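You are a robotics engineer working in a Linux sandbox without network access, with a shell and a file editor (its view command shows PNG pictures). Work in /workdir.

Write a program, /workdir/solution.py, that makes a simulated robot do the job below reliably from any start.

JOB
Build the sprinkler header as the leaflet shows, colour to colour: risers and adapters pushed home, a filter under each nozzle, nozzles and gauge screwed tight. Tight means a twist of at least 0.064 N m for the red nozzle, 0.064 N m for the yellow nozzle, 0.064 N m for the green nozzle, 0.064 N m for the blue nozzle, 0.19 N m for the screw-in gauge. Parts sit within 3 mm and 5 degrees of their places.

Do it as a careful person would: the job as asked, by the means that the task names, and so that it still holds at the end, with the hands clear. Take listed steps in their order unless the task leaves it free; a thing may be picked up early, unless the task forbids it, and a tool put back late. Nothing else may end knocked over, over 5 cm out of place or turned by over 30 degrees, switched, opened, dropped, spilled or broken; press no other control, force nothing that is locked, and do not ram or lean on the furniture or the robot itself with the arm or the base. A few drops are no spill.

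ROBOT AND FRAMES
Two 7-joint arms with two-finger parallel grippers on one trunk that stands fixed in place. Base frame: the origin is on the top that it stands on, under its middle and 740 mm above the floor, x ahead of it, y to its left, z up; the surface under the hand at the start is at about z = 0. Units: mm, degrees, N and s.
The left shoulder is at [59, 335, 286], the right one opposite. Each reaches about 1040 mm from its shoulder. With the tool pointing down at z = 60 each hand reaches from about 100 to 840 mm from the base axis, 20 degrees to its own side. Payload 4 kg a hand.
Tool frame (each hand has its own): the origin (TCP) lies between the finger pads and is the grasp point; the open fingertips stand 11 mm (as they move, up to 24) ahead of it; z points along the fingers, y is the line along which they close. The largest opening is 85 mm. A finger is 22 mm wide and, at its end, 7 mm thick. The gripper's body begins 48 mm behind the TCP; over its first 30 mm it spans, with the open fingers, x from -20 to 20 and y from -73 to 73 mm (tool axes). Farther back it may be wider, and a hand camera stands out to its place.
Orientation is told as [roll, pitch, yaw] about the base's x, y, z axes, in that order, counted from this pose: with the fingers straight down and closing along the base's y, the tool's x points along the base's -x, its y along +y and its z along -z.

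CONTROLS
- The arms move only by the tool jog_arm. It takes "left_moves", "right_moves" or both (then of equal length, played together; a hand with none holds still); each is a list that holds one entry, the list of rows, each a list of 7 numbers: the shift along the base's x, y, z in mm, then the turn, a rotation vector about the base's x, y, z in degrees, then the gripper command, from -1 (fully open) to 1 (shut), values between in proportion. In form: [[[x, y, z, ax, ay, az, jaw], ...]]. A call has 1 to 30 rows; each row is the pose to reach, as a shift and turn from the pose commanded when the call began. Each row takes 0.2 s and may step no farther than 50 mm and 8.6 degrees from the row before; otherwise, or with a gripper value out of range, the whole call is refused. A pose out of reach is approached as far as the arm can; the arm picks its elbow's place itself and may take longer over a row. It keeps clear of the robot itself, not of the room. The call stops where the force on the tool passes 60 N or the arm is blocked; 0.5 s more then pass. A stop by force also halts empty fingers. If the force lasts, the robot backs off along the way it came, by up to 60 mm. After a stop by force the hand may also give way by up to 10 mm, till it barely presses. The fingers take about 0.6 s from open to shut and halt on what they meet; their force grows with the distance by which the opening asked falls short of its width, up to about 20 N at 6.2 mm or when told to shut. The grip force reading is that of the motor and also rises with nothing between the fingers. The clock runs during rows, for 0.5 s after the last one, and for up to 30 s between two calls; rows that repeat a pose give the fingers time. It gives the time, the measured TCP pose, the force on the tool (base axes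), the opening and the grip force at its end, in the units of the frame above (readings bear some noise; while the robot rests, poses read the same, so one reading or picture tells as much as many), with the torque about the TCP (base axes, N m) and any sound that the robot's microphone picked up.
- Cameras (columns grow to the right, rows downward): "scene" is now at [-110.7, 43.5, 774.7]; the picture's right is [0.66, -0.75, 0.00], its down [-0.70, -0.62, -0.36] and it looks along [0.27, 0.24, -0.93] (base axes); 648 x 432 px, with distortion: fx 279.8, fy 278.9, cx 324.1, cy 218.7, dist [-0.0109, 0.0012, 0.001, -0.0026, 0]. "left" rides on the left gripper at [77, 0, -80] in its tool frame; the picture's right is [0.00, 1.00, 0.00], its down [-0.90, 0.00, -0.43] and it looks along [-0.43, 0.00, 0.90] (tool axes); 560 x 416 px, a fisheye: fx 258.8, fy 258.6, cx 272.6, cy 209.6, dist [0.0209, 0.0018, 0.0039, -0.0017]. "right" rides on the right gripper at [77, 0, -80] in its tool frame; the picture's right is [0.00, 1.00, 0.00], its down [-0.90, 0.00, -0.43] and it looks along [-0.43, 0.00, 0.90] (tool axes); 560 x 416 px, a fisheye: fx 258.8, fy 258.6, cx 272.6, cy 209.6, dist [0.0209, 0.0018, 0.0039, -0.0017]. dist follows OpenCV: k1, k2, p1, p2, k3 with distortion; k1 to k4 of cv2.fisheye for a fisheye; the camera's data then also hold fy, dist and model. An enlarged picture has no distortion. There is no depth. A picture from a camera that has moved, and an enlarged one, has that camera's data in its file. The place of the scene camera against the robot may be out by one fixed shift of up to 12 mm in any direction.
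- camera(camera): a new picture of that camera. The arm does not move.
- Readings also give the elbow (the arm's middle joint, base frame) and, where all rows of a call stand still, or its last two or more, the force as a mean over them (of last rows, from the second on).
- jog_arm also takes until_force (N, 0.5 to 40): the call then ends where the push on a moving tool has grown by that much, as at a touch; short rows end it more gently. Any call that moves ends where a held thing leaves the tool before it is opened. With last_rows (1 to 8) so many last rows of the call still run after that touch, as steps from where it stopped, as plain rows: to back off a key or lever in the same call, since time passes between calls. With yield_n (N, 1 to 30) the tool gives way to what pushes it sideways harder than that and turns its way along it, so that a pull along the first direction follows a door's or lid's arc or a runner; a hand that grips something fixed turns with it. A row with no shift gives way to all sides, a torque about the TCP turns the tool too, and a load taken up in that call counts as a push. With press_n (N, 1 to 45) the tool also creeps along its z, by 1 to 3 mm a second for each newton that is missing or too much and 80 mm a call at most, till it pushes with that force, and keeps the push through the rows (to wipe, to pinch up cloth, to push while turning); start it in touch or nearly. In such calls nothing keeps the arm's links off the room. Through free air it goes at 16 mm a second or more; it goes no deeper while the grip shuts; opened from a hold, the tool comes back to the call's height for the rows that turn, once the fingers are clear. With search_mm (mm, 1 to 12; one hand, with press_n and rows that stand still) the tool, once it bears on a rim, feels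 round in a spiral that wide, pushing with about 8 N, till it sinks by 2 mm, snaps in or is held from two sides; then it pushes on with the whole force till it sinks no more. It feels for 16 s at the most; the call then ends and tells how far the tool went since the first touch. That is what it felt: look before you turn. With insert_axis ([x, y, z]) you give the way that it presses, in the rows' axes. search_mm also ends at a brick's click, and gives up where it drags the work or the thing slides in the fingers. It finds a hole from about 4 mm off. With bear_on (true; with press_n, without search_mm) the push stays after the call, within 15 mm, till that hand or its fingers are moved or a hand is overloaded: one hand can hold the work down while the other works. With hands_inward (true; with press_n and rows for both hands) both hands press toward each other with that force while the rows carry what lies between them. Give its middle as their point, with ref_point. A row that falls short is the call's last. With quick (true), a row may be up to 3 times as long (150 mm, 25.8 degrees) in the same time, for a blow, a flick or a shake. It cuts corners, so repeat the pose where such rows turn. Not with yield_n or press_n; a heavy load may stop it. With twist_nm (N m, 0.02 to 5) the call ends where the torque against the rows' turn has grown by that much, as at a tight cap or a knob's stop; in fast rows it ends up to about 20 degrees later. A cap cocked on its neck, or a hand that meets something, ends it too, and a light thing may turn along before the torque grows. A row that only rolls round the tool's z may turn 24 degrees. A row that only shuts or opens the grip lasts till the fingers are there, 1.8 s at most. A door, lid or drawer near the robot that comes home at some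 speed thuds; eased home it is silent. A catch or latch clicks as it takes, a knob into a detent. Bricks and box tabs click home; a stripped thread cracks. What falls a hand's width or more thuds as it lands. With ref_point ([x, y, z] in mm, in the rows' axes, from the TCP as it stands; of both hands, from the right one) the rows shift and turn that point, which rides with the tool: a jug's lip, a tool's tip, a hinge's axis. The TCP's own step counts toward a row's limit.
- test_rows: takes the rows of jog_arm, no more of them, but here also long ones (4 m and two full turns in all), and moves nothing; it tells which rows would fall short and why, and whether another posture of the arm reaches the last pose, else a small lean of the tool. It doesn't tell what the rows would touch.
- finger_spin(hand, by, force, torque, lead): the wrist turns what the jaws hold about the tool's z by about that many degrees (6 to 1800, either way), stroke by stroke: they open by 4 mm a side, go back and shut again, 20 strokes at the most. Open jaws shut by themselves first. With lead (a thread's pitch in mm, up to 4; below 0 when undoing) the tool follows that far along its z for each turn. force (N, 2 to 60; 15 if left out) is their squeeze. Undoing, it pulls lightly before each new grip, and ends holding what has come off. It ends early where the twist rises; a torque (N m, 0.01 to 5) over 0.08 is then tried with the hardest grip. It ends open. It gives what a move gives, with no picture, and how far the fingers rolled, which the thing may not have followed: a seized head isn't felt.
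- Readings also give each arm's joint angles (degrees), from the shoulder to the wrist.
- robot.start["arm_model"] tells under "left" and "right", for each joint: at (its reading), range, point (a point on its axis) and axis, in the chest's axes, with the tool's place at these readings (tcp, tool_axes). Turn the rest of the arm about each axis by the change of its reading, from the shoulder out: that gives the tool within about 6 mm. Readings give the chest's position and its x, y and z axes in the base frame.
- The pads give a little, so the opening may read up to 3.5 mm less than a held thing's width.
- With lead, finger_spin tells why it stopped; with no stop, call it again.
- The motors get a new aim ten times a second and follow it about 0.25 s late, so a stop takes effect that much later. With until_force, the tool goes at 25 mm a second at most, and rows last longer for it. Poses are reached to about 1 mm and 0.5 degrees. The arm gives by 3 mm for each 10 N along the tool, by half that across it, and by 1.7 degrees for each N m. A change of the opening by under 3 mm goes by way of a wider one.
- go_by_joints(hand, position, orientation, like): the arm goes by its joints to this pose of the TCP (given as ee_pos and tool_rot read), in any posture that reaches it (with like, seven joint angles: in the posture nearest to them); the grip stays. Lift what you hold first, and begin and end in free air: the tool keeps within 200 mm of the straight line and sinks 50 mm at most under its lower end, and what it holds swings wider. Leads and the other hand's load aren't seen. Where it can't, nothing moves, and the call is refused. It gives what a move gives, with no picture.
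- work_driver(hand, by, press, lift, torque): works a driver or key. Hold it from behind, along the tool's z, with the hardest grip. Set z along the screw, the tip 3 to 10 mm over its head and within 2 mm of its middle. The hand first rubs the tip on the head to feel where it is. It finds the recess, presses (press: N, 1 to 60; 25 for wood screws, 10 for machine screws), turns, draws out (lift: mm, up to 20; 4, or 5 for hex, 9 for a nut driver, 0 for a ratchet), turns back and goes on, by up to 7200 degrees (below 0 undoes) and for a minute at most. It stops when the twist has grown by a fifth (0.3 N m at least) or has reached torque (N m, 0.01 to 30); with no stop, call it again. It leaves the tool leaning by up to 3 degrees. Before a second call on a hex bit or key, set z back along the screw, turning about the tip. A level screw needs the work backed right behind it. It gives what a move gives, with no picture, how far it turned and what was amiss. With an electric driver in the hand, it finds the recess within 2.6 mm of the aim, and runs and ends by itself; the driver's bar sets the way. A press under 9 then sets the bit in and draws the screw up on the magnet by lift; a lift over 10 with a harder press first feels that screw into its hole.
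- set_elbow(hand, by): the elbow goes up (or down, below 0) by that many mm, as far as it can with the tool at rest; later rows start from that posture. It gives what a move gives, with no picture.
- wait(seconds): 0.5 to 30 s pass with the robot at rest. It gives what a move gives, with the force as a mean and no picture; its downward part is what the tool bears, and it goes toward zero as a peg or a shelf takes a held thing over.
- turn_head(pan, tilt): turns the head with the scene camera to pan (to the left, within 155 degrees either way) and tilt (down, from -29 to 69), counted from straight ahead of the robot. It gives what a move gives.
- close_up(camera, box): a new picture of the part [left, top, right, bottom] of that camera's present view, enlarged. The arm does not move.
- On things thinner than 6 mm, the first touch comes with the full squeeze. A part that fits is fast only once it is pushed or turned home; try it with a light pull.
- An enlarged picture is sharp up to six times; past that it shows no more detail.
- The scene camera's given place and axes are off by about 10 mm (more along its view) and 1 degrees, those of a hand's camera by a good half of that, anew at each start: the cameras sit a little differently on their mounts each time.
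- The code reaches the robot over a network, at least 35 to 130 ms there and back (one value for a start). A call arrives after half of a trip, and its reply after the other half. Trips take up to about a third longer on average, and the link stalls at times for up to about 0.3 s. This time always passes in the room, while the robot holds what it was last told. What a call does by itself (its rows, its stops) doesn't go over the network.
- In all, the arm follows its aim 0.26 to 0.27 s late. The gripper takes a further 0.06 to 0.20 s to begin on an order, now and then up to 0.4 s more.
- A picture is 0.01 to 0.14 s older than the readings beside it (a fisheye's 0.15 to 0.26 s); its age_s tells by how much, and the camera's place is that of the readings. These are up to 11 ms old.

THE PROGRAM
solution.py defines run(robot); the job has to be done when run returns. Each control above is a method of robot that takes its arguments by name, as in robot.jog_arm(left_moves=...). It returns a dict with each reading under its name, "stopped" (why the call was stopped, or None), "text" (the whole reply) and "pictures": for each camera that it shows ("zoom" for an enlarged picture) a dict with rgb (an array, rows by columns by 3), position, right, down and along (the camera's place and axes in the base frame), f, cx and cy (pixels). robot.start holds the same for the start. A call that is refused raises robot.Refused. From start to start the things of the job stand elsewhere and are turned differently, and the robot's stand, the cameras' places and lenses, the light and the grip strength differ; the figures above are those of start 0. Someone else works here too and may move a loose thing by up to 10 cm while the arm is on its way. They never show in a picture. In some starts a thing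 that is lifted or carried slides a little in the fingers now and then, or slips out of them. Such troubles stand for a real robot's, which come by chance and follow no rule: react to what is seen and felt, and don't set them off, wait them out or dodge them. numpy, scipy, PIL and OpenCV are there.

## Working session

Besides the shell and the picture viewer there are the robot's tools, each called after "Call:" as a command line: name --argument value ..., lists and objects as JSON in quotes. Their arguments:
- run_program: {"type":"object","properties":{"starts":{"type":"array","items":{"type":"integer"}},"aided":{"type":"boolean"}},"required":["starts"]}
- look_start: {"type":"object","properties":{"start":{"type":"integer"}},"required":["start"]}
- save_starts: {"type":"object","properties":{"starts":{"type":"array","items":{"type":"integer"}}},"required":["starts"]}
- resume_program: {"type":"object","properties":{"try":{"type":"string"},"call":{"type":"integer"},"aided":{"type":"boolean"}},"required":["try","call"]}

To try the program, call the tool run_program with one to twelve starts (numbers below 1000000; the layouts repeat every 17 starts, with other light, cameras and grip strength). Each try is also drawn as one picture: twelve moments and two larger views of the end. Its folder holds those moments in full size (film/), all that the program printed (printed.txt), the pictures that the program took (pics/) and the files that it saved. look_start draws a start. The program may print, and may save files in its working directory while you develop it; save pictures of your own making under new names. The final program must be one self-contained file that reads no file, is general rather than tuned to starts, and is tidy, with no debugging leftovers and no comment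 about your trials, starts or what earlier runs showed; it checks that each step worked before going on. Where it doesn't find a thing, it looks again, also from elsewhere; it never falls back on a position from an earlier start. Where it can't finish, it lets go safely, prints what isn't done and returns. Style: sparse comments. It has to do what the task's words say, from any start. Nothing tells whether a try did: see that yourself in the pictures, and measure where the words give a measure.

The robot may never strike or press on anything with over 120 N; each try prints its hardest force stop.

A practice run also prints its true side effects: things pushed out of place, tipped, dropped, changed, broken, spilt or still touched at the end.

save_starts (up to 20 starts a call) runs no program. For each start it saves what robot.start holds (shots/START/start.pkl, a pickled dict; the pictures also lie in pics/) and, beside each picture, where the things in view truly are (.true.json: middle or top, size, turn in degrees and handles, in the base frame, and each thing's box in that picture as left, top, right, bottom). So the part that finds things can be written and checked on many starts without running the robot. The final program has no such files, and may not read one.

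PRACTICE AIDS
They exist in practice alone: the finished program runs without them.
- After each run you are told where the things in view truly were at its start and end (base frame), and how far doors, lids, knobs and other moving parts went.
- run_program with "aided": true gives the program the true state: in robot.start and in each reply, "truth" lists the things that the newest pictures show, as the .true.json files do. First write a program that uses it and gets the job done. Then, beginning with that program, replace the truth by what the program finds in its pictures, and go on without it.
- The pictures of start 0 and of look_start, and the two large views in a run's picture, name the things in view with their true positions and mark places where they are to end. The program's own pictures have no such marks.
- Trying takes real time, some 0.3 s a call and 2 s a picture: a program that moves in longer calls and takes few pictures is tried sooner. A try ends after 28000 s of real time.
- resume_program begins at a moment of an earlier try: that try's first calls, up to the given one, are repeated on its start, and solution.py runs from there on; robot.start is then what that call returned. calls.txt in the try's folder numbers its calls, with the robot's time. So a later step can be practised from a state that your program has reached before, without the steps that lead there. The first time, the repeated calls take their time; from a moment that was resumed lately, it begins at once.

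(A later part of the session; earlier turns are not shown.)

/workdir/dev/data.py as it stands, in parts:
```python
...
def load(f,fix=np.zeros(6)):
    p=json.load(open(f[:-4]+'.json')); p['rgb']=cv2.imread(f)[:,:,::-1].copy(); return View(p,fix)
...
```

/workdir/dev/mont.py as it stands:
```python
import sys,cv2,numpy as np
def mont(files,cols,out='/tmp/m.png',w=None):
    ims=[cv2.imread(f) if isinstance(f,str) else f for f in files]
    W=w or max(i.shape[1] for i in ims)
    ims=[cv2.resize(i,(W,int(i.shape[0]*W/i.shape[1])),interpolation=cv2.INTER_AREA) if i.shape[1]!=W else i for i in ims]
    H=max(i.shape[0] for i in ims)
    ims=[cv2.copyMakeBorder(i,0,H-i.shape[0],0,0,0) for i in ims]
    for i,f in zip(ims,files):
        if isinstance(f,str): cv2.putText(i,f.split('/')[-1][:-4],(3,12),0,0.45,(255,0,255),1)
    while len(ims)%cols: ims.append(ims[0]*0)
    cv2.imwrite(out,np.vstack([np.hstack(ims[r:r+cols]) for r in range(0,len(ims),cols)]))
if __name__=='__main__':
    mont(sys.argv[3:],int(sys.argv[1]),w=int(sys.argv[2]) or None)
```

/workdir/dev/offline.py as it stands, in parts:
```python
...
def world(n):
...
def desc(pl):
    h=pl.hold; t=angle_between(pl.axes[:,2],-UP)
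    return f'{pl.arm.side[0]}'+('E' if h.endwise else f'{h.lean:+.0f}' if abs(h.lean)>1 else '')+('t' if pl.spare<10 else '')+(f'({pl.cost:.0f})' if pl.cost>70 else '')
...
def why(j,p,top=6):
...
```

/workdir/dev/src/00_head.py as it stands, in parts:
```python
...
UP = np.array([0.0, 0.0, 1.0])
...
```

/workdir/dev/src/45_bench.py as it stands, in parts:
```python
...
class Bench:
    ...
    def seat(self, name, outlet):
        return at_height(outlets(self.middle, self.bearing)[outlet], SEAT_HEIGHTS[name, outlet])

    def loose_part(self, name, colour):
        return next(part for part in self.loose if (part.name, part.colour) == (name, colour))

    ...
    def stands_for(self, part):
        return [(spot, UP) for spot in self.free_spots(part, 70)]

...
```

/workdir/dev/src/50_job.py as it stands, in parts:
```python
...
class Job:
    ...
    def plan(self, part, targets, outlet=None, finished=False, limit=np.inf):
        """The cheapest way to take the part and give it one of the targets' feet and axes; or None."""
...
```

```bash
cd /workdir; cat dev/src/45_bench.py; sed -n 1,260p dev/src/50_job.py
```

```text
# ---------------------------------------------------------------- the bench

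AHEAD, LEFT = heading(0), heading(90)
STEPS = [('gauge', None, 0)] + [(name, None if name == 'filter' else colour, i + 1)
                                for name in ('riser', 'adapter', 'filter', 'nozzle') for i, colour in enumerate(ORDER)]


def seat_heights():
    heights, tops = {}, 5 * [OUTLET_TOP]
    for name, colour, outlet in STEPS:
        heights[name, outlet] = tops[outlet] - KINDS[name].overlap
        tops[outlet] = heights[name, outlet] + shape_of(name, colour).length
    return heights, tops


SEAT_HEIGHTS, FULL_HEIGHTS = seat_heights()


class Bench:
    """What is known of the manifold, the parts and the things round them."""

    def __init__(self, middle, bearing):
        self.middle, self.bearing = middle, bearing
        self.loose = [Part(name, colour) for name, colour, _ in STEPS]
        self.stacks = [[] for _ in range(5)]
        self.racks = []
        self.strips = np.arange(-700.0, 701, 50)
        self.depths = np.full(len(self.strips), 110.0)

    @property
    def tops(self):
        return [stack[-1].top[2] if stack else OUTLET_TOP for stack in self.stacks]

    def mouth(self, outlet):
        """The shape and the foot of what the next part goes on."""
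        if self.stacks[outlet]:
            return self.stacks[outlet][-1].crown, self.stacks[outlet][-1].foot
        return SOCKET if outlet else PORT, outlets(self.middle, self.bearing)[outlet]

    def seat(self, name, outlet):
        return at_height(outlets(self.middle, self.bearing)[outlet], SEAT_HEIGHTS[name, outlet])

    def loose_part(self, name, colour):
        return next(part for part in self.loose if (part.name, part.colour) == (name, colour))

    def mount(self, part, outlet):
        part.foot, part.axis, part.lost = self.seat(part.name, outlet) + part.kind.thread * UP, UP, False
        self.stacks[outlet].append(part)

    def lose(self, part):
        part.lost, part.home, part.tight, part.turned = True, False, False, 0.0
        self.loose.insert(0, part)

    def bounds(self, points):
        """The room left to the leaflets, which lean back, and to the walls."""
        x, y, z = (points - self.middle).T
        depth = np.where(z < 310, np.interp(y, self.strips, self.depths) + 0.35 * z, 440)
        return min((depth - x).min(), 685 - y.max())

    def blocks(self, but=None, finished=False, loose=True, blind=False):
        """All in the way but for one part or outlet; `blind` allows for tall parts anywhere."""
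        along = heading(self.bearing)
        blocks = [(self.middle - 182 * along, self.middle + 214 * along, 17, 48)]
        for i, (place, top) in enumerate(zip(outlets(self.middle, self.bearing), FULL_HEIGHTS if finished else self.tops)):
            if i != but:
                blocks.append((place, place, 22 if i == 0 and top > OUTLET_TOP else 14, top))
        if loose:
            blocks += self.racks + [block for part in self.loose if part is not but and not part.lost for block in part.blocks()]
        if blind:
            blocks.append((self.middle, self.middle, 2000, 135))
        return Blocks(blocks, self.bounds)

    def free_spots(self, part, room):
        """Places in front of the manifold to put the part on: first those near it that have this much room."""
        blocks, chosen = self.blocks(but=part), []
        spots = [self.middle + [x, y, 0] for x in range(-230, -60, 20) for y in range(-460, 461, 20)]
        rooms = [blocks.gap(spot[None], enough=room) for spot in spots]
        costs = [np.linalg.norm(spot - part.foot) + 8 * max(room - each, 0) for spot, each in zip(spots, rooms)]
        for i in np.argsort(costs):
            if rooms[i] > 0.6 * room and all(np.linalg.norm(spots[i] - other) > 50 for other in chosen):
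                chosen.append(spots[i])
        return chosen

    def stands_for(self, part):
        return [(spot, UP) for spot in self.free_spots(part, 70)]

    def beds_for(self, part):
        spots = self.free_spots(part, max(100, part.shape.length))[:12]
        return [part.laid(spot, bearing) for spot in spots for bearing in range(0, 360, 45)]

    def measure_depths(self, views):
        """How far the bare bench reaches behind the manifold, strip by strip."""
        xs = np.arange(100.0, 260, 5)
        y, x = np.meshgrid((self.strips[:, None] + np.arange(-20, 21, 10)).ravel(), xs, indexing='ij')
        points = self.middle + np.dstack([x, y, 0 * x])
        bare = np.max([lookup(view.paints['bench'], view.project(points)) * view.shows(points) for view in views], 0)
        bare = bare.reshape(len(self.strips), -1, len(xs)).mean(1)
        self.depths = cv2.erode(np.maximum(xs[np.cumsum(bare - 0.4, 1).argmax(1)] - 5, 100), np.ones((3, 1))).ravel()

    def open_to(self, view, blocks):
        """A test of whether a point is over the bench and in sight past the blocks."""
        return lambda point: (point[0] > self.middle[0] - 345 and abs(point[1] - self.middle[1]) < 620
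                              and self.bounds(point[None]) > -25 and not blocks.hide(view.eye, point))

    def notice(self, views):
        """Brings the places of the standing loose parts up to date with what the views show."""
        fixtures, sightings = self.blocks(loose=False), []
        for kind, view in itertools.product({str(part): part for part in self.loose}.values(), views):
            sightings += [(found, str(kind), np.linalg.norm(view.eye - found.foot))
                          for found in kind.spot(view, self.open_to(view, fixtures)) if found.score > kind.kind.sure]
        pending, taken = [part for part in self.loose if part.lost or not part.tilt], []
        for found, kind, distance in sorted(sightings, key=lambda item: item[2] / 500 - item[0].score):
            def apart(point):
                return np.linalg.norm((found.foot - point)[:2])

            alike = [part for part in pending if str(part) == kind]
            if not alike or any(apart(foot) < 18 for foot in taken):
                continue
            part = min(alike, key=lambda part: 20 if part.lost else apart(part.foot))
            if part.lost or apart(part.foot) > 10:
                known = [other for other in self.loose if not other.lost and (other is part or apart(other.middle) < 18)]
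                if not all(self.gone(other, views) for other in known):
                    continue
                part.seen_from = np.inf
            if distance < part.seen_from:
                self.put(part, found.foot, found.axis, distance)
            taken.append(found.foot)
            pending.remove(part)

    def gone(self, part, views):
        others = self.blocks(but=part)
        scores = [match(view, part.shape, part.foot, 4, part.axis).score
                  for view in views if view.shows(part.middle, 30) and not others.hide(view.eye, part.middle)]
        return bool(scores) and max(scores) < 0.5 * part.kind.sure

    def put(self, part, foot, axis, seen_from=200.0):
        part.foot, part.axis, part.seen_from, part.lost = foot, axis, seen_from, False
        if not part.tilt and 5 < foot[2] < RACK_TOP - 5 and all(np.linalg.norm(foot - rack[0]) > 15 for rack in self.racks):
            self.racks.append((foot, foot, {'filter': 32, 'riser': 42, 'gauge': 50}[part.name], RACK_TOP))
# ---------------------------------------------------------------- the job

# along the manifold, yaw against it, distance
CALIBRATION_VIEWS = ((-70, 0, 170), (0, 0, 290), (-70, 180, 290), (0, 180, 170), (-35, 90, 180), (-70, 130, 280),
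                     (0, 50, 180), (-35, 90, 280), (0, 130, 180), (-70, 50, 280))
HOVER = 45.0
EASY = 90.0


@dataclass
class Plan:
    cost: float
    arm: Arm
    hold: Hold
    spare: float
    position: np.ndarray
    axes: np.ndarray
    target: tuple


class Job:
    def __init__(self, robot):
        self.rig = Rig(robot)
        self.dice = np.random.default_rng(0)
        self.bench = Bench(*self.find_manifold())

    def find_manifold(self):
        score, middle, bearing = find_manifold(self.rig.scene(), (300, 80), (160, 480), range(0, 360, 5))
        if score < 1.7:
            raise Trouble('the manifold is not to be seen')
        return middle, bearing

    def park(self, arm, blocks):
        """Takes the arm up and out to its own side."""
        y = min(self.bench.middle[1] + 530, 700) if arm.side == 'left' else min(self.bench.middle[1] - 450, -520)
        space = Space(arm, blocks)
        poses = [([x, y, 400.0], tool_axes(yaw)) for yaw in range(0, 360, 20) for x in (240, 280, 320)]
        pose = space.best_pose(columns(poses), arm.outline())
        if not pose:
            raise Trouble(f'no place of rest for the {arm.side} arm')
        space.travel(*pose[1:3])
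        arm.rest, arm.parked = arm.joints, True

    def go(self, arm, position, axes, blocks):
        other = self.rig.other(arm)
        if not other.parked:
            self.park(other, blocks)
        Space(arm, blocks).travel(position, axes)

    def look(self, arm, point, distance, blocks, yaws=YAWS[::3], screen=None):
        pose = Space(arm, blocks).viewpoint(point, distance, yaws, screen)
        if pose:
            self.go(arm, *pose[1:3], blocks)
            return arm.picture()

    def calibrate(self, arm, blocks):
        """Finds how the hand's camera sits, from close-ups of the sockets; gives the manifold's place and the views."""
        bench, close_ups, views = self.bench, [], []
        for along, yaw, distance in CALIBRATION_VIEWS:
            point = bench.middle + along * heading(bench.bearing) + OUTLET_TOP * UP
            whole = self.look(arm, point, distance, blocks, bench.bearing + yaw + np.array([0, -20, 20]))
            if not whole:
                continue
            views.append(whole)
            places = outlets(*find_manifold(whole, bench.middle, (50, 50), [bench.bearing])[1:])
            for i, top in enumerate(places + OUTLET_TOP * UP):
                if i and whole.shows(top, 30) and angle_between(whole.eye - top, UP) < 45:
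                    close_ups.append((self.rig.close_up(arm.side, whole, top, 34), i, places[i]))
            result = len(views) >= 5 and calibrate(close_ups, bench.middle, bench.bearing)
            if result:
                arm.fix = result[0]
                return result[1:], views
        raise Trouble(f'the sockets are not clear to the {arm.side} camera')

    def survey(self):
        """Each hand's camera looks over its side of the bench."""
        bench, views, places = self.bench, [], []
        scene_middle, blocks = bench.middle, bench.blocks(blind=True)
        arms = self.rig.arms[::1 if bench.middle[1] > 0 else -1]
        self.park(arms[1], blocks)
        for arm in arms:
            wide = [self.look(arm, bench.middle + arm.mirror * point, 330, blocks) for point in ([-50, 300, 30], [-80, 70, 30])]
            place, near = self.calibrate(arm, blocks)
            places.append(place)
            for view in filter(None, wide + near):
                view.correct(arm.fix)
                views.append(view)
            self.park(arm, blocks)
        bench.middle, bench.bearing = (np.mean(values, 0) for values in zip(*places))
        scene = self.rig.scene()
        scene.correct(np.r_[(bench.middle - scene_middle) @ scene.axes, 0, 0, 0])
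        bench.measure_depths(views + [scene])
        bench.notice(views)

    def search(self, part):
        """Looks all over the bench, starting where the part was last."""
        bench = self.bench
        last = bench.middle if part.foot is None else part.foot
        points = [bench.middle + [x, y, 0] + self.dice.uniform(-30, 30, 3)
                  for x in (-230, -80, 70) for y in range(-450, 451, 150)]
        for point in [last] + sorted(points, key=lambda point: np.linalg.norm(point - last)):
            for arm in sorted(self.rig.arms, key=lambda arm: arm.parked):
                view = self.look(arm, at_height(point, 20), 280, bench.blocks(blind=True))
                if view:
                    if self.find(arm, view, part):
                        return
                    break
        raise Trouble(f'the {part} is nowhere to be seen')

    def find(self, arm, view, part):
        """Takes a closer look at what may be the part in the view; gives whether it was found."""
        bench = self.bench
        bench.notice([view])
        part.lost = True
        others = [other.foot + other.mark * other.axis for other in bench.loose if not other.lost]
        in_sight = bench.open_to(view, bench.blocks(loose=False))

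        def wanted(point):
            return in_sight(point) and all(angle_between(point - view.eye, other - view.eye) > 2.5 for other in others)

        for point in part.suspects(view, wanted)[:3]:
            found = part.identify(arm.close_up(point, part.mark + 20), point)
            if found.score > 0.65:
                bench.put(part, found.foot, found.axis)
                return True
        return False

    def place_pose(self, arm, hold, target, blocks, since=None, reserve=0.0, limit=np.inf, screwing=False, extra=0.0):
        poses = hold.poses(*target)
        extra = extra + tilt_cost(np.degrees(np.arccos(np.clip(-poses[1][:, 2, 2], -1, 1))))
        if screwing:
            joints = arm.solve(*poses)[0]
            extra += 0.3 * np.maximum(np.abs(joints[:, 6] + 60 * arm.mirror[1]) - 70, 0)
            extra += 0.5 * np.maximum(np.abs(joints[:, 3] - 88) - 28, 0)
        return Space(arm, blocks, reserve).best_pose(poses, hand_points(hold.width + SPARE_OPENING), extra,
                                                     since=since, rise=HOVER + 20, limit=limit)

    def plan(self, part, targets, outlet=None, finished=False, limit=np.inf):
        """The cheapest way to take the part and give it one of the targets' feet and axes; or None."""
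        round_part, round_foot = self.bench.blocks(part, finished), self.bench.blocks(part if outlet is None else outlet)
        best, floor = None, part.ground(part.foot, part.axis) + 1.1
        threaded = bool(part.kind.thread and outlet is not None)
        for (cost, hold, spare), arm in itertools.product(grasps(part), self.rig.arms):
            cost += 15 * arm.parked + 20 * (threaded and not hold.centred)
            served = [target for target in targets if hold.serves(target[1])]
            to_come = min((5 + tilt_cost(hold.lean) * (axis is UP) for _, axis in served), default=np.inf)
            if cost + to_come >= limit:
                continue
            pick = Space(arm, round_part).best_pose(hold.poses(part.foot, part.axis), hand_points(hold.width + spare),
                                                    least=-0.5, floor=floor, rise=70, limit=limit - cost - to_come)
            for target in served if pick else ():
                place = self.place_pose(arm, hold, target, round_foot, pick[3], 2.0, limit - cost - pick[0], threaded)
                if place:
                    limit = cost + pick[0] + place[0]
                    best = Plan(limit, arm, hold, spare, *pick[1:3], target)
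        return best

    def detour(self, part, targets, onward):
        """A plan for putting the part on one of the targets from which there is a way `onward`; or None."""
        before, good = (part.foot, part.axis), []
        for target in targets:
            part.foot, part.axis = target
            if len(good) < 6 and onward():
                good.append(target)
        part.foot, part.axis = before
        return self.plan(part, good)

    def prepare(self, part, outlet, finished=False, limit=np.inf):
        """Stands the part up, or aside, till there is a plan for fitting it; gives that plan or None."""
        bench = self.bench

        def fitting(limit):
            return self.plan(part, [(bench.seat(part.name, outlet), UP)], outlet, finished, limit)

        def raising():
            return self.plan(part, [(at_height(part.middle, 0), UP)], limit=EASY + 50)

        for _ in range(5):
            if part.lost:
                self.search(part)
            plan = not part.tilt and fitting(limit)
            if plan:
                return plan
            plan = self.detour(part, bench.stands_for(part), lambda: fitting(EASY - 15))
            if part.tilt and (not plan or plan.cost > 2 * EASY):
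                plans = filter(None, [plan, self.detour(part, bench.beds_for(part), raising)])
                plan = min(plans, key=lambda plan: plan.cost + 60 * (plan.target[1] is not UP), default=None)
            if not plan:
                return None
            self.pick(plan)
            self.set_down(plan.arm, plan.target)

    def locate(self, arm, part):
        """Measures the part's place from where the hand is."""
        foot = part.foot
        self.bench.notice([arm.picture()])
        if np.linalg.norm(part.foot - foot) > 15:
            raise Trouble(f'the {part} has been moved')
        view = arm.close_up(part.middle if part.tilt else part.top - 12 * UP, 45 + 0.2 * part.tilt)
        found = part.refine(view, part.foot, part.axis, 10)
        if not part.tilt and part.kind.sure / 2 < found.score < 1.2 * part.kind.sure:
            found = best_match([found, part.identify(view, found.foot + part.mark * UP)])
        if found.score < 0.7 * part.kind.sure or angle_between(found.axis, part.axis) > 30:
            part.lost = True
            raise Trouble(f'the {part} is not as it was')
        self.bench.put(part, found.foot, found.axis, 120)

    def pick(self, plan):
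        bench, arm, hold, part = self.bench, plan.arm, plan.hold, plan.hold.part
        bearing, others = bearing_of(part.axis), bench.blocks(part)
        lowest = (plan.position + hand_points(40) @ plan.axes.T)[:, 2].min()
        rise = (max(66, *(block[3] + 20 for block in part.blocks())) - lowest) * UP
        eye = plan.position + rise + plan.axes @ arm.camera_at
        mark = part.foot + part.mark * part.axis
        arm.grip(hold.width + plan.spare)
        aside = others.hide(eye, mark, 3) and self.look(arm, mark, 170, bench.blocks(), screen=others)
        if aside:
            self.locate(arm, part)
        self.go(arm, plan.position + rise, plan.axes, bench.blocks())
        if not aside:
            self.locate(arm, part)
        axes = turn((bearing_of(part.axis) - bearing) * (0 < part.tilt < 180) * UP) @ plan.axes
        position = part.foot + hold.along * part.axis - axes @ hold.pinch
        if bench.blocks(part).gap(position + arm.outline() @ axes.T, 1) < -0.5:
            raise Trouble(f'something is in the way beside the {part}')
        arm.move(position + rise, axes, settle=1)
        arm.trim(position + rise)
        if not arm.slide(arm.aim[0] - rise + 3 * UP, step=5, until_force=8):
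            arm.trim(position)
            arm.grip(0)
        if arm.opening or not hold.fits(arm.gap):
            part.lost = True
            raise Trouble(f'the fingers missed the {part}')
        bench.loose.remove(part)
        arm.load = hold
        if not hold.endwise:
            hold = arm.load = replace(hold, foot=(part.foot - arm.position) @ arm.axes * [1, 0, 1],
                                      axis=unit(part.axis @ arm.axes * [1, 0, 1]))
            found, hold = hold.seen(arm.view_load(), arm.position, arm.axes, part.looks(part.foot, part.axis), 4)
            if found.edge > 0.3:
                arm.load = hold
        arm.move(arm.aim[0] + 25 * UP, step=8, settle=0)

    def check_hold(self, arm):
        """Measures how the part sits in the fingers; gives whether that is still much as it was."""
        before = arm.load
        if not arm.holding:
            raise Trouble(f'the {before.part} has slipped out')
        if not before.endwise:
            found, hold = before.follow(arm.view_load(), arm.position, arm.axes)
            if found.edge > 0.3:
                arm.load = hold
        return np.linalg.norm(arm.load.foot - before.foot) < 5 and abs(arm.load.lean - before.lean) < 5

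    def hover(self, arm, target, entry=0.0, outlet=None):
        """Brings the held part over the target; gives the tool's position and axes that put it there."""
        part = arm.load.part
        for _ in range(3):
            pose = self.place_pose(arm, arm.load, target, self.bench.blocks(outlet),
                                   screwing=part.kind.thread and outlet is not None)
```

```bash
cd /workdir; sed -n 260,520p dev/src/50_job.py; cat dev/tail.py dev/offline.py dev/plantest.py dev/lytest.py dev/build.sh dev/brief.sh
```

```text
                                   screwing=part.kind.thread and outlet is not None)
            if not pose:
                raise Trouble(f'no room to put the {part} down')
            self.go(arm, pose[1] + max(entry + HOVER, 66 - target[0][2]) * UP, pose[2], self.bench.blocks())
            if self.check_hold(arm):
                return min(zip(*arm.load.poses(*target)), key=lambda each: np.abs(each[1] - pose[2]).sum())
        raise Trouble(f'the {part} keeps sliding in the fingers')

    def lower(self, arm, position, axes, entry=0.0, short=2.5):
        """Lowers the held part through an opening, which it meets `entry` over the position, till at most `short` of it."""
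        foot = position + axes @ arm.load.foot
        arm.move(position + (entry + 5) * UP, axes, step=10)
        arm.trim(foot + (entry + 5) * UP, arm.load.foot)
        arm.press(entry + 11, 4)
        if entry and arm.holding and arm.foot[2] > foot[2] + short:
            arm.jog(np.zeros((2, 6)), press_n=10, search_mm=4, insert_axis=[0, 0, -1])
            if arm.foot[2] > foot[2] + short:
                raise Trouble(f'the {arm.load.part} is caught on the rim')
        if not arm.holding:
            raise Trouble(f'the {arm.load.part} has slipped out')

    def let_go(self, arm, width):
        arm.load = None
        arm.grip(width + SPARE_OPENING)
        arm.move(arm.aim[0] + 45 * UP, step=15)

    def set_down(self, arm, target):
        self.lower(arm, *self.hover(arm, target))
        part = arm.load.part
        self.bench.loose.insert(0, part)
        self.bench.put(part, *target)
        part.lost = bool(part.tilt)
        self.let_go(arm, arm.load.width)

    def fit(self, arm, outlet):
        bench, part, kind = self.bench, arm.load.part, arm.load.part.kind
        seat, entry = bench.seat(part.name, outlet), kind.overlap - kind.thread
        position, axes = self.hover(arm, (seat + kind.thread * UP, UP), entry, outlet)
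        shape, below = bench.mouth(outlet)
        found = match(arm.close_up(below + shape.length * UP, 35), shape, below, 8)
        offset = found.foot - below if max(found.edge, found.ring) > 0.35 else 0
        self.lower(arm, position + offset, axes, entry, entry - 2.5 if kind.snaps else 2.5)
        if bench.stacks[outlet]:
            arm.trim(at_height(seat, arm.foot[2]), arm.load.foot)
        hold, arm.load = arm.load, None
        bench.mount(part, outlet)
        if kind.snaps:
            arm.press((arm.position + arm.axes @ hold.foot - seat)[2] + 9, 22)
            part.home = self.rig.heard('snap')
            arm.move(arm.position)
        elif not kind.thread:
            part.home = (arm.position + arm.axes @ hold.foot - seat)[2] < 2
        elif hold.centred:
            self.screw(arm, part, outlet, 720)
        self.let_go(arm, kind.width)

    def reach_over(self, part, outlet, opening, leans, screwing=False, extra=0.0):
        """Brings a hand over a part that stands on an outlet; gives the arm and the position that grips it."""
        options = []
        for arm, lean in itertools.product(self.rig.arms, leans):
            pose = self.place_pose(arm, Hold.by_top(part, lean), (part.foot, UP), self.bench.blocks(outlet),
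                                   screwing=screwing, extra=extra)
            if pose:
                options.append((pose[0] + 20 * arm.parked + 10 * abs(lean), arm, *pose[1:3]))
        if not options:
            raise Trouble(f'the {part} cannot be reached')
        _, arm, position, axes = min(options, key=lambda option: option[0])
        arm.grip(opening)
        self.go(arm, position + 45 * UP, axes, self.bench.blocks())
        return arm, position

    def grip_top(self, part, outlet, **preference):
        arm, position = self.reach_over(part, outlet, part.kind.width + SPARE_OPENING, (0, 2, -2, 4, -4), **preference)
        arm.move(position, step=5, until_force=8)
        arm.trim(position)
        arm.grip(0)
        return arm

    def screw(self, arm, part, outlet, degrees):
        stop, rolled = arm.spin(degrees, part.kind.torque * (1 if degrees > 0 else 3))
        part.turned = max(part.turned + np.sign(degrees) * rolled, 0)
        part.tight = degrees > 0 and 'torque asked' in (stop or '')
        part.foot = self.bench.seat(part.name, outlet) + max(part.kind.thread - LEAD * part.turned / 360, 0) * UP

    def tighten(self, part, outlet):
        """Screws the part on in spells; a push before each keeps the column under it home."""
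        for _ in range(5):
            if not part.tight:
                arm = self.grip_top(part, outlet, screwing=True)
                arm.press(9, min(part.kind.push, 18))
                arm.move(arm.position)
                self.screw(arm, part, outlet, 720)
                self.let_go(arm, part.kind.width)
        part.foot = self.bench.seat(part.name, outlet)
        part.home = self.tamp(part, outlet) and part.tight
        if part.tight and not part.home:
            arm = self.grip_top(part, outlet, screwing=True)
            self.screw(arm, part, outlet, -min(part.turned + 60, 720))
            self.let_go(arm, part.kind.width)

    def tamp(self, part, outlet):
        """Pushes on the part's top with the shut fingertips; gives whether it is down."""
        arm, _ = self.reach_over(part, outlet, 0, (0, 10, -10, 20, -20, 30))
        tip = np.array([HALF_PAD * np.sign(-arm.axes[2, 0]) * (abs(arm.axes[2, 0]) > 0.1), 0, FINGERTIP])
        arm.move(part.top + 18 * UP - arm.aim[1] @ tip)
        arm.trim(part.top + 18 * UP, tip)
        arm.press(32, part.kind.push)
        miss = (arm.position + arm.axes @ tip - part.top)[2]
        arm.move(arm.aim[0] + 30 * UP)
        return abs(miss) < 2.5

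    def straighten(self, part, outlet):
        """Takes up the play of a column by shutting the fingers on its top, along the way that it leans."""
        for _ in range(4):
            off = self.sight(part, outlet).foot - part.foot
            if np.linalg.norm(off) < 1.1:
                return
            across = np.abs(np.cos(np.radians(YAWS - bearing_of(off))))
            self.let_go(self.grip_top(part, outlet, extra=50 * across), part.kind.width)
        if np.linalg.norm(off) > 2.5:
            raise Trouble(f'the column under the {part} leans')

    def seen_on(self, part, outlet):
        """The part's match on its outlet, as seen by the hand at work or else from several sides; or None."""
        foot = self.bench.seat(part.name, outlet) if part.lost else part.foot
        top = foot + part.shape.length * UP
        arm = min(self.rig.arms, key=lambda arm: arm.parked)
        for yaw in (None, 0, 120, 240):
            if yaw is None or self.look(arm, top, 170, self.bench.blocks(), range(yaw, yaw + 120, 15)):
                found = match(arm.close_up(top, 40), part.crown, foot, 8)
                if found.score > 0.6:
                    return found

    def sight(self, part, outlet):
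        found = self.seen_on(part, outlet)
        if not found:
            self.bench.lose(self.bench.stacks[outlet].pop())
            raise Trouble(f'the {part} did not stay on')
        return found

    def fell_in(self, part, outlet):
        """Whether a part that was lost over its outlet stands there."""
        if not part.lost or part.foot is None:
            return False
        return np.hypot(*(part.foot - self.bench.seat(part.name, outlet))[:2]) < 20 and self.seen_on(part, outlet)

    def clear_way(self, name, colour, outlet):
        """A part that would be hard to take from between the finished columns is stood aside first."""
        self.empty_hands()
        self.prepare(self.bench.loose_part(name, colour), outlet, finished=True, limit=EASY + 20)

    def step(self, name, colour, outlet):
        self.empty_hands()
        bench, stack = self.bench, self.bench.stacks[outlet]
        if not stack or stack[-1].name != name:
            part = bench.loose_part(name, colour)
            if self.fell_in(part, outlet):
                bench.loose.remove(part)
                bench.mount(part, outlet)
            else:
                plan = self.prepare(part, outlet)
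                if not plan:
                    part.lost = True
                    raise Trouble(f'the {part} cannot be reached')
                self.pick(plan)
                self.fit(plan.arm, outlet)
        part = stack[-1]
        self.sight(part, outlet)
        if not part.home:
            if part.kind.thread:
                self.tighten(part, outlet)
            else:
                part.home = self.tamp(part, outlet)
            self.sight(part, outlet)
            if not part.home:
                raise Trouble(f'the {part} is not home')
        if name == 'nozzle':
            self.straighten(part, outlet)

    def recover(self):
        """Takes note of what has left the fingers, and frees them of anything that they do not carry."""
        for arm in self.rig.arms:
            if arm.load and not arm.holding:
                arm.load.part.foot = at_height(arm.foot, 0)
                self.bench.lose(arm.load.part)
                arm.load = None
            elif not arm.parked and arm.goal is not None:
                arm.shunned.append(arm.goal)
            if not arm.load and not arm.parked and not arm.opening:
                arm.grip(arm.gap + SPARE_OPENING)

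    def empty_hands(self):
        bench = self.bench
        for arm in self.rig.arms:
            if arm.load:
                targets = bench.stands_for(arm.load.part)[:15] + bench.beds_for(arm.load.part)
                poses = [arm.load.serves(target[1]) and self.place_pose(arm, arm.load, target, bench.blocks())
                         for target in targets]
                if not any(poses):
                    raise Trouble(f'no place for the {arm.load.part}')
                self.set_down(arm, targets[np.argmin([pose[0] + i if pose else np.inf for i, pose in enumerate(poses)])])

    def abandon(self):
        """Lowers whatever is still held till it touches, and lets it go."""
        for arm in self.rig.arms:
            if arm.load:
                arm.slide(at_height(arm.aim[0], 0), step=5, until_force=4)
                self.let_go(arm, arm.load.width)

    def withdraw(self):
        for arm in self.rig.arms:
            if not arm.parked:
                self.park(arm, self.bench.blocks())

    def persist(self, action, *arguments, tries=3):
        """Repeats an action till it goes through; gives whether it did."""
        for arm in self.rig.arms:
            arm.shunned = []
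        for _ in range(tries):
            try:
                action(*arguments)
                return True
            except Trouble as trouble:
                print(f'Setback: {trouble}.')
                self.recover()
        return False

    def build(self):
        """Gives the steps that are left undone."""
        steps = list(STEPS)
        if self.persist(self.survey):
            for step in STEPS:
                if not KINDS[step[0]].racked:
                    self.persist(self.clear_way, *step, tries=4)
            while steps and self.persist(self.step, *steps[0], tries=10):
                steps.pop(0)
        if not self.persist(self.empty_hands):
            self.persist(self.abandon)
        self.persist(self.withdraw)
        return steps


def run(robot):
    try:
        undone = Job(robot).build()
    except Trouble as trouble:
        print(f'Cannot begin: {trouble}.')
        undone = STEPS
    if undone:
        print('Not done:', ', '.join(f'{ORDER[outlet - 1]} {name}' if outlet else name for name, _, outlet in undone))
    else:
        print('The header is built.')


# ---- dev logging
import pickle, time, sys, traceback
np.set_printoptions(precision=1, suppress=True, linewidth=250)
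_log = open('log.txt', 'w'); _shots = []; _J = {}
def say(*a): print(*a, file=_log, flush=True)
def _f(x):
    if isinstance(x, Match): return f'M({x.foot} ax{np.round(x.axis,2).tolist()} e{x.edge:.2f} p{x.paint:.2f} r{x.ring:.2f} s{x.score:.2f})'
    if isinstance(x, Plan): return f'Plan({x.cost:.0f} {x.arm.side} {x.hold.part} lean{x.hold.lean:.0f} sp{x.spare:.0f} f{x.hold.foot} at{x.position} to{x.foot})'
    if isinstance(x, Arm): return x.side
    if isinstance(x, Hold): return f'Hold({x.foot} lean{x.lean:.1f})'
    if isinstance(x, (list, tuple)): return '[' + ' '.join(map(_f, x[:5])) + ']' if len(x) < 6 else f'<{len(x)}>'
    if isinstance(x, View): return 'V'
    if isinstance(x, np.ndarray) and x.ndim > 1: return 'R'
    if isinstance(x, float): return f'{x:.2f}'
    return str(x)
def _wrap(cls, name, enter=True):
    if not hasattr(cls, name): return
    fn = getattr(cls, name)
    def w(self, *a, **k):
        if enter: say(f'> {name}', *map(_f, a), f'cpu{time.process_time():.0f}')
        try: r = fn(self, *a, **k)
        except Trouble as e: say(f'! {name}: {e}'); raise
        if r is not None: say(f'< {name}', _f(r))
        return r
    setattr(cls, name, w)
for _n in 'survey search pick check_hold hover lower set_down fit tighten screw step park tamp stands recover stand_aside'.split(): _wrap(Job, _n)
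for _n in 'detour find_manifold'.split(): _wrap(Job, _n, False)
_match = match
def match(view, *a, **k):
    m = _match(view, *a, **k)
    if sys._getframe(1).f_code.co_name not in ('spot', '<listcomp>', 'calibrate', 'gone', 'seen', 'refine'): say('   match', _f(m))
    return m
for _n in ('follow',): _wrap(Hold, _n, False)
_wrap(Part, 'suspects', False)
def _from(cls, name, callers):
    fn = getattr(cls, name)
    def w(self, *a, **k):
        r = fn(self, *a, **k)
        if sys._getframe(1).f_code.co_name in callers: say('   match', name, _f(r))
        return r
    setattr(cls, name, w)
_from(Part, 'refine', ('pick',)); _from(Part, 'identify', ('find',))
_seen = Hold.seen
def _s(self, *a):
    r = _seen(self, *a)
    if sys._getframe(1).f_code.co_name == 'pick': say('   seen', _f(self), '->', _f(r))
    return r
Hold.seen = _s
_put = Bench.put
def _pt(self, part, foot, axis):
    if part.lost or np.linalg.norm(foot - part.foot) > 4: say('   put', part, foot, np.round(axis, 2).tolist(), '' if part.lost else f'from {part.foot}')
    return _put(self, part, foot, axis)
Bench.put = _pt
_cu = Rig.close_up
def _close_up(self, camera, whole, point, radius):
    v = _cu(self, camera, whole, point, radius)
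    arm = [a for a in self.arms if a.side == camera]
    _shots.append(dict(n=self.robot.n, caller=sys._getframe(2).f_code.co_name, pic={k: x for k, x in self.robot.last['pictures']['zoom'].items() if k != 'rgb'}, mount=whole.mount, fix=whole.fix, point=point,
                       pose=arm and (arm[0].position, arm[0].axes), hold=arm and arm[0].load and (arm[0].load.foot, arm[0].load.axis), part=_J.get('part'), truth=self.robot.last.get('truth')))
    return v
Rig.close_up = _close_up
_pick = Job.pick
def _p(self, plan): _J['part'] = (plan.hold.part.name, plan.hold.part.colour); return _pick(self, plan)
Job.pick = _p
class _Robot:
    def __init__(s, r): s.r = r; s.start = r.start; s.Refused = r.Refused; s.n = 0; s.side = 'left'
    def __getattr__(s, name):
        def call(**k):
            s.n += 1
            try: r = s.last = getattr(s.r, name)(**k)
            except s.Refused as e: say(f'  {s.n} {name} REFUSED {e}'); raise
            if name in ('camera', 'close_up'):
                t = ''
                if r.get('truth') and _J.get('part'):
                    nm, col = _J['part']
                    T = r['truth']; T = T['things'] if isinstance(T, dict) else T
                    t = [(x.get('centre'), x.get('tilt')) for x in T if nm in x['name'] and (not col or col in x['name'])]
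                say(f'  {s.n} {name} {k["camera"]}', t); return r
            for w in ('heard', 'fingers rolled'):
                if w + ':' in r['text'] and w not in r: say('NOKEY', w, list(r))
            h = s.side = k.get('hand') or ('left' if 'left_moves' in k else 'right' if 'right_moves' in k else s.side)
            rows = k.get(h + '_moves'); o = {a: b for a, b in k.items() if 'moves' not in a and a not in ('hand', 'like', 'position', 'orientation')}
            extra = [l for l in r['text'].split('\n') if any(w in l for w in ('heard', 'rolled', 'went since', 'reach', 'left the', 'slid'))]
            say(f'  {s.n} t{r["time"]:.0f} {h[0]} {name[:4]}', np.array(rows[0][-1]) if rows else '', o or '', '->', np.array(r[h + '_ee_pos']), np.array(r[h + '_tool_rot']).round(), 'F', np.array(r[h + '_ft_force']), 'gap', r[h + '_finger_gap'],
                'q', np.array(r[h + '_joint angles']).round().astype(int) if name != 'jog_arm' else '', (r['stopped'] or '')[:110], extra or '')
            return r
        return call
_run = run
def run(robot):
    try: _run(_Robot(robot))
    except Exception: say(traceback.format_exc()); print(traceback.format_exc()[-600:])
    pickle.dump(_shots, open('shots.pkl', 'wb'))
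exec(open('/workdir/dev/data.py').read())
import time
class Mock:
    def __init__(s,n): s.start=pickle.load(open(f'/workdir/shots/{n}/start.pkl','rb'))
    def camera(s,camera): return s.start
def world(n):
    j=Job.__new__(Job); j.rig=Rig(Mock(n)); b=j.bench=Bench(np.array([250. if M[n][0]<272 else 300.,round((M[n][1]-80)/50)*50+80,0.]),90.); b.depths[:]=110
    fs=[np.array(x[1]) for x in LAY[n] if x[0]=='fs']; k=0
    for p in b.loose:
        if p.name=='gauge':
            c=np.mean(fs,0); a=[x[2] for x in LAY[n] if x[0]=='fs'][0]; f=c+76.6*heading(a+90)
        elif p.name=='filter': f=fs[k]; k+=1
        elif n==8 and p.name=='riser' and p.colour in('red','green'): f=[158,412] if p.colour=='red' else [168,471]
        else: f=[np.array(x[1]) for x in LAY[n] if x[0]==p.colour[0]+p.name[0]][0]
        b.put(p,at_height(f,p.kind.racked),UP)
    for a in j.rig.arms:
        y=min(b.middle[1]+530,700) if a.side=='left' else min(b.middle[1]-450,-520)
        q=[a.solve(np.array([280,y,400.]),tool_axes(w)) for w in (180,)][0][0]; a.rest=q; a.parked=True
        j.rig.state[a.side+'_joint angles']=q
    return j
def desc(pl):
    h=pl.hold; t=angle_between(pl.axes[:,2],-UP)
    return f'{pl.arm.side[0]}'+('E' if h.endwise else f'{h.lean:+.0f}' if abs(h.lean)>1 else '')+('t' if pl.spare<10 else '')+(f'({pl.cost:.0f})' if pl.cost>70 else '')
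def fake(j,out):
    """moves happen by magic, but the route is checked"""
    def pick(pl): out.append(desc(pl)); j._p=pl
    def set_down(arm,t):
        pl=j._p; p=pl.hold.part; p.foot,p.axis=t; out[-1]+='>'+('L' if p.tilt else 'S')+str((p.middle-j.bench.middle)[:2].round().astype(int))
    j.pick,j.set_down=pick,set_down
def why(j,p,top=6):
    import collections
    b=j.bench; B=b.blocks(p); C=collections.Counter(); rows=[]
    for (cost,hold,spare),arm in itertools.product(grasps(p),j.rig.arms):
        P,A=hold.poses(p.foot,p.axis); S=Space(arm,B); q,m=arm.solve(P,A); m=np.minimum(m,arm.solve(P+70*UP,A)[1]); pts=hand_points(hold.width+spare)
        for i in range(0,len(P),1 if len(P)<20 else 2):
            if (P[i]+pts@A[i].T)[:,2].min()<2.1: C['floor']+=1; continue
            be=S.bench_room(P[i],A[i],pts,2,0)
            if be<-6: C['bench']+=1; continue
            if m[i]<-15: C['ik']+=1; continue
            ro=S.robot_room(q[i],P[i],A[i],pts)
            rows.append((min(be-1.5,m[i]-2,ro-10),arm.side[0],'E' if hold.endwise else round(hold.lean),round(hold.along),spare,'tilt',round(angle_between(A[i][:,2],-UP)),'bench',round(be,1),'ik',round(m[i]),'robot',round(ro),q[i].round().astype(int)))
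    print(dict(C),len(rows),'ok',sum(r[0]>0 for r in rows))
    for r in sorted(rows,key=lambda r:-r[0])[:top]: print('   ',*r[1:])
exec(open('/workdir/dev/offline.py').read())
for n in (map(int,sys.argv[1:]) if sys.argv[1:] else range(17)):
    j=world(n); b=j.bench; out=[]; t=time.time(); b.depths[:]=np.where(abs(b.strips)<260,130,200); fake(j,out)
    for p,(name,_,o) in zip(list(b.loose),STEPS):
        if not p.kind.racked:
            k=len(out); r=j.prepare(p,o,True,EASY+20)
            if len(out)>k or not r: out.insert(k,'['+p.colour[0]+name[0]); out.append(']' if r else 'NONE]')
    for name,col,o in STEPS:
        p=b.loose_part(name,col); pl=j.prepare(p,o); tag=(col or ' ')[0].strip()+name[0]
        out.append(f'{tag}:NONE{(p.foot-b.middle)[:2].round()}' if not pl else f'{tag}:{desc(pl)}')
        b.loose.remove(p); b.mount(p,o); p.foot=b.seat(name,o)
    print(n,' '.join(out),round(time.time()-t),flush=True)
exec(open('/workdir/dev/offline.py').read())
rng=np.random.default_rng(int(sys.argv[1])); res={}
for it in range(int(sys.argv[2])):
    n=int(rng.integers(17)); n=2 if n==12 else n; j=world(n); b=j.bench; b.depths[:]=np.where(abs(b.strips)<260,130,200); k=int(rng.integers(17)); t=time.time()
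    for name,col,o in STEPS[:k]:
        p=b.loose_part(name,col); b.loose.remove(p); b.mount(p,o)
    name,col,o=STEPS[k]; p=b.loose_part(name,col); src=p.foot; seat=b.seat(name,o)
    tilt=rng.choice([x for x in p.kind.tilts if 0<x<180]) if rng.random()<.9 or name=='riser' else 180
    while 1:
        c=at_height(src+rng.random()*(seat-src),0)+[*rng.normal(0,50,2),0]; ax=turn([0,0,rng.uniform(0,360)])@turn([0,tilt,0])@UP
        p.axis=ax; p.foot=at_height(c-ax*p.shape.length/2,p.clearance(ax))
        pts=np.linspace(p.foot,p.top,8)*[1,1,0]
        if b.blocks(p).gap(pts,0,100)>p.shape.radius and min(np.hypot(*(pts-a.shoulder)[:,:2].T).min() for a in j.rig.arms)>46+p.shape.radius and np.hypot(*pts[:,:2].T).min()>48+p.shape.radius: break
    if len(sys.argv)>3 and str(it) not in sys.argv[3:]: continue
    head=f'{it} L{n} {p} {tilt} {(c-b.middle)[:2].round()} abs{c[:2].round()} b{round(bearing_of(ax))} room {b.blocks(p).gap(pts,0,100)-p.shape.radius:.0f}'
    if len(sys.argv)>3: print(head); why(j,p); continue
    out=[]; fake(j,out); pl=j.prepare(p,o)
    print(head,' '.join(out),desc(pl) if pl else 'NONE','%.0fs'%(time.time()-t),flush=True)
    if len(sys.argv)>3: break
#!/bin/bash
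# dev/build.sh [extra files...] -> solution.py
cd /workdir; cat dev/src/*.py "$@" > solution.py; python3 -m py_compile solution.py
#!/bin/bash
# dev/brief.sh log [from to]: compact log
grep -n "" $1 | sed -n "${2:-1},${3:-\$}p" | grep -v -E "^[0-9]+:(< measure_hold|> measure_hold|< step|< fit|> park)" | grep -v -E "^[0-9]+:  [0-9]+ t[0-9]+ [lr] (go_b|jog_ \[[^]]*\]  ->).* q +(\[[^]]*\])? *$" | sed -E 's/ +/ /g; s/\[ /[/g; s/stopped in row ([0-9]+) \((left|right) hand\): the force on the tool changed[^[]*/TOUCH\1 /; s/ cpu[0-9]+//; s/ax\[-?0.0, -?0.0, 1.0\] //' | cut -c1-${W:-200}
```

```bash
cd /workdir; cat dev/data.py | head -30; cat > /tmp/t13.py <<'E'
exec(open('/workdir/dev/offline.py').read())
j=world(13); b=j.bench; b.depths[:]=np.where(abs(b.strips)<260,130,200)
p=b.loose_part('nozzle','red'); print(b.middle,p.foot)
why(j,p,12)
T=b.stands_for(p); print(len(T))
f=p.foot
for t in T[:14]:
    p.foot=t[0]; pl=j.plan(p,[(b.seat('nozzle',1),UP)],1,True); p.foot=f
    p2=j.plan(p,[t]); print(t[0], pl and desc(pl), pl and round(pl.cost), '| get there', p2 and desc(p2))
E
OMP_NUM_THREADS=1 timeout 500 python3 /tmp/t13.py
```

```text
import pickle,sys,glob; sys.path.insert(0,'/workdir'); sys.path.insert(0,'/workdir/dev')
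import os
_ns={}; exec(''.join(open(f).read() for f in sorted(glob.glob('/workdir/dev/src/*.py'))),globals())
np.set_printoptions(precision=2,suppress=True,linewidth=200)
from mont import mont
M=pickle.load(open('/workdir/dev/manifolds.pkl','rb')); LAY=pickle.load(open('/workdir/dev/layouts.pkl','rb'))
SETS={14:'016',16:'016',0:'017',2:'017',3:'017',4:'017',7:'017',10:'017',15:'017'}
def views(s,fixes=None):
    k,log=pickle.load(open(f'/workdir/runs/{SETS[s]}_start{s}/data.pkl','rb')); out={}
    for tag,side,p,A,pic in log:
        if p is None: out[side,tag]=View(pic); continue
        if tag[-1]=='z':
            w=out[side,tag[:-1]]; v=View(pic,w.fix,w)
        else: v=View({**pic,'position':p+A@[77,0,-80]},fixes[s,side][0] if fixes else np.zeros(6))
        out[side,tag]=v
    return out
import json
def load(f,fix=np.zeros(6)):
    p=json.load(open(f[:-4]+'.json')); p['rgb']=cv2.imread(f)[:,:,::-1].copy(); return View(p,fix)
def draw(im,v,sh,foot,axis=UP,col=(255,0,255),k=1):
    fr=frame_along(axis); P=np.vstack([sh.contours((v.eye-foot)@fr)[0]]+[circle_points(*c)[0] for c in sh.circles])
    for q in ((v.project(foot+P@fr.T)+.5)*k-.5).round().astype(int):
        if 0<=q[0]<im.shape[1] and 0<=q[1]<im.shape[0]: cv2.circle(im,tuple(q.tolist()),1 if im.shape[0]>500 else 0,col,-1)
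[250. 130.   0.] [50. 63.  0.]
{'ik': 328, 'bench': 16, 'floor': 288} 4120 ok 25
    r -20 18 7.0 tilt 20 bench 25.0 ik 47 robot 16 [89 48  0 93 -4 59 -6]
    r -20 18 14.0 tilt 20 bench 25.0 ik 47 robot 15 [89 48  0 93 -4 59 -6]
    r 60 21 14.0 tilt 60 bench 6.7 ik 7 robot 16 [ 66  69   0  74 -31  91 159]
    r 60 21 7.0 tilt 60 bench 6.7 ik 7 robot 17 [ 66  69   0  74 -31  91 159]
    r -20 18 14.0 tilt 20 bench 25.0 ik 48 robot 15 [ 87  47   0  94  -7  58 -12]
    r -20 18 7.0 tilt 20 bench 25.0 ik 48 robot 14 [ 87  47   0  94  -7  58 -12]
    r 60 21 7.0 tilt 60 bench 25.0 ik 7 robot 14 [ 62  67   0  81 -36  85 159]
    r 45 21 7.0 tilt 45 bench 25.0 ik 7 robot 13 [ 73  60   0  80 -23  80 159]
    r 60 21 14.0 tilt 60 bench 4.8 ik 6 robot 14 [ 71  71   0  68 -26  97 160]
    r 60 21 7.0 tilt 60 bench 4.8 ik 6 robot 14 [ 71  71   0  68 -26  97 160]
    r 60 21 14.0 tilt 60 bench 25.0 ik 7 robot 13 [ 62  67   0  81 -36  85 159]
    r 45 21 14.0 tilt 45 bench 25.0 ik 7 robot 13 [ 73  60   0  80 -23  80 159]
41
[60. 70.  0.] r-10(122) 122 | get there None
[20. 30.  0.] None None | get there None
[ 20. 110.   0.] r-20(119) 119 | get there None
[100. 110.   0.] r 40 | get there None
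[120.  50.   0.] r-4(95) 95 | get there None
[ 20. -70.   0.] l-20(124) 124 | get there None
[  60. -110.    0.] l-10(87) 87 | get there None
[ 120. -110.    0.] l 46 | get there None
[160.  10.   0.] r 45 | get there None
[ 60. 150.   0.] r+4(81) 81 | get there None
[  20. -150.    0.] l-20(100) 100 | get there None
[120. 270.   0.] r-30(154) 154 | get there None
[  80. -170.    0.] l 62 | get there None
[ 160. -150.    0.] l 46 | get there None
```

```bash
cd /workdir; ls runs | tail -32 | tr '\n' ' '; python3 - <<'E'
import pickle,glob
for n in range(17):
    s=pickle.load(open(f'shots/{n}/start.pkl','rb')); print(n,s['head pan, tilt'],end='; ')
E
echo; grep -n "Plan(\|^! \|Setback" runs/022_start13/log.txt | head -30 | cut -c1-170; cat runs/022_start13/printed.txt | head
```

```text
017_start10 017_start13 017_start15 017_start2 017_start3 017_start31 017_start4 017_start7 018_start2 018_start6 019_start1 019_start14 019_start16 019_start2 020_start1 020_start2 021_start2 021_start3 021_start5 021_start8 022_start0 022_start1 022_start10 022_start11 022_start12 022_start13 022_start14 022_start16 022_start2 022_start5 022_start8 022_start9 0 [41.5, 68.8]; 1 [-9.7, 68.8]; 2 [16.5, 68.8]; 3 [51.4, 61.9]; 4 [42.4, 64.6]; 5 [37.8, 58.8]; 6 [4.2, 67.5]; 7 [-13.1, 68.8]; 8 [11.2, 68.8]; 9 [12.9, 58.0]; 10 [33.1, 68.6]; 11 [0.7, 69.4]; 12 [42.2, 65.4]; 13 [16.3, 64.4]; 14 [-16.6, 65.5]; 15 [-4.2, 68.0]; 16 [46.0, 68.8]; 
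103:< detour Plan(95 right red nozzle lean-20 sp14 f[ 6.2  0.  33.5] at[51.2 68.8 33.6] to[80.  99.9  0. ])
104:> pick Plan(95 right red nozzle lean-20 sp14 f[ 6.2  0.  33.5] at[51.2 68.8 33.6] to[80.  99.9  0. ]) cpu95
140:> pick Plan(12 right gauge lean0 sp14 f[ 0.  0. 49.] at[ 330.4 -220.7   67. ] to[250.8 219.9  52. ]) cpu134
184:> pick Plan(54 right red riser lean10 sp14 f[-8.   0.  62.1] at[254.5 389.7  72.6] to[250.4 149.9  47.5]) cpu141
228:> pick Plan(29 left yellow riser lean0 sp14 f[ 0.  0. 79.] at[334.  427.3  89. ] to[250.   79.9  47.5]) cpu147
272:> pick Plan(16 left green riser lean0 sp14 f[ 0.  0. 97.] at[277.  446.7 107. ] to[249.6   9.9  47.5]) cpu176
318:> pick Plan(14 left blue riser lean0 sp14 f[  0.   0. 115.] at[313.4 369.6 125. ] to[249.2 -60.1  47.5]) cpu182
337:! hover: the left arm did not arrive (stopped (left hand): the held thing left the tool; the commanded pose is now the measured one)
338:! fit: the left arm did not arrive (stopped (left hand): the held thing left the tool; the commanded pose is now the measured one)
339:! step: the left arm did not arrive (stopped (left hand): the held thing left the tool; the commanded pose is now the measured one)
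370:! step: the blue riser cannot be reached
383:! step: the blue riser cannot be reached
395:! step: the blue riser cannot be reached
407:! step: the blue riser cannot be reached
419:! step: the blue riser cannot be reached
431:! step: the blue riser cannot be reached
443:! step: the blue riser cannot be reached
Setback: the left arm did not arrive (stopped (left hand): the held thing left the tool; the commanded pose is now the measured one).
Setback: the blue riser cannot be reached.
Setback: the blue riser cannot be reached.
Setback: the blue riser cannot be reached.
Setback: the blue riser cannot be reached.
Setback: the blue riser cannot be reached.
Setback: the blue riser cannot be reached.
Setback: the blue riser cannot be reached.
Not done: blue riser, red adapter, yellow adapter, green adapter, blue adapter, red filter, yellow filter, green filter, blue filter, red nozzle, yellow nozzle, green nozzle, blue nozzle
```

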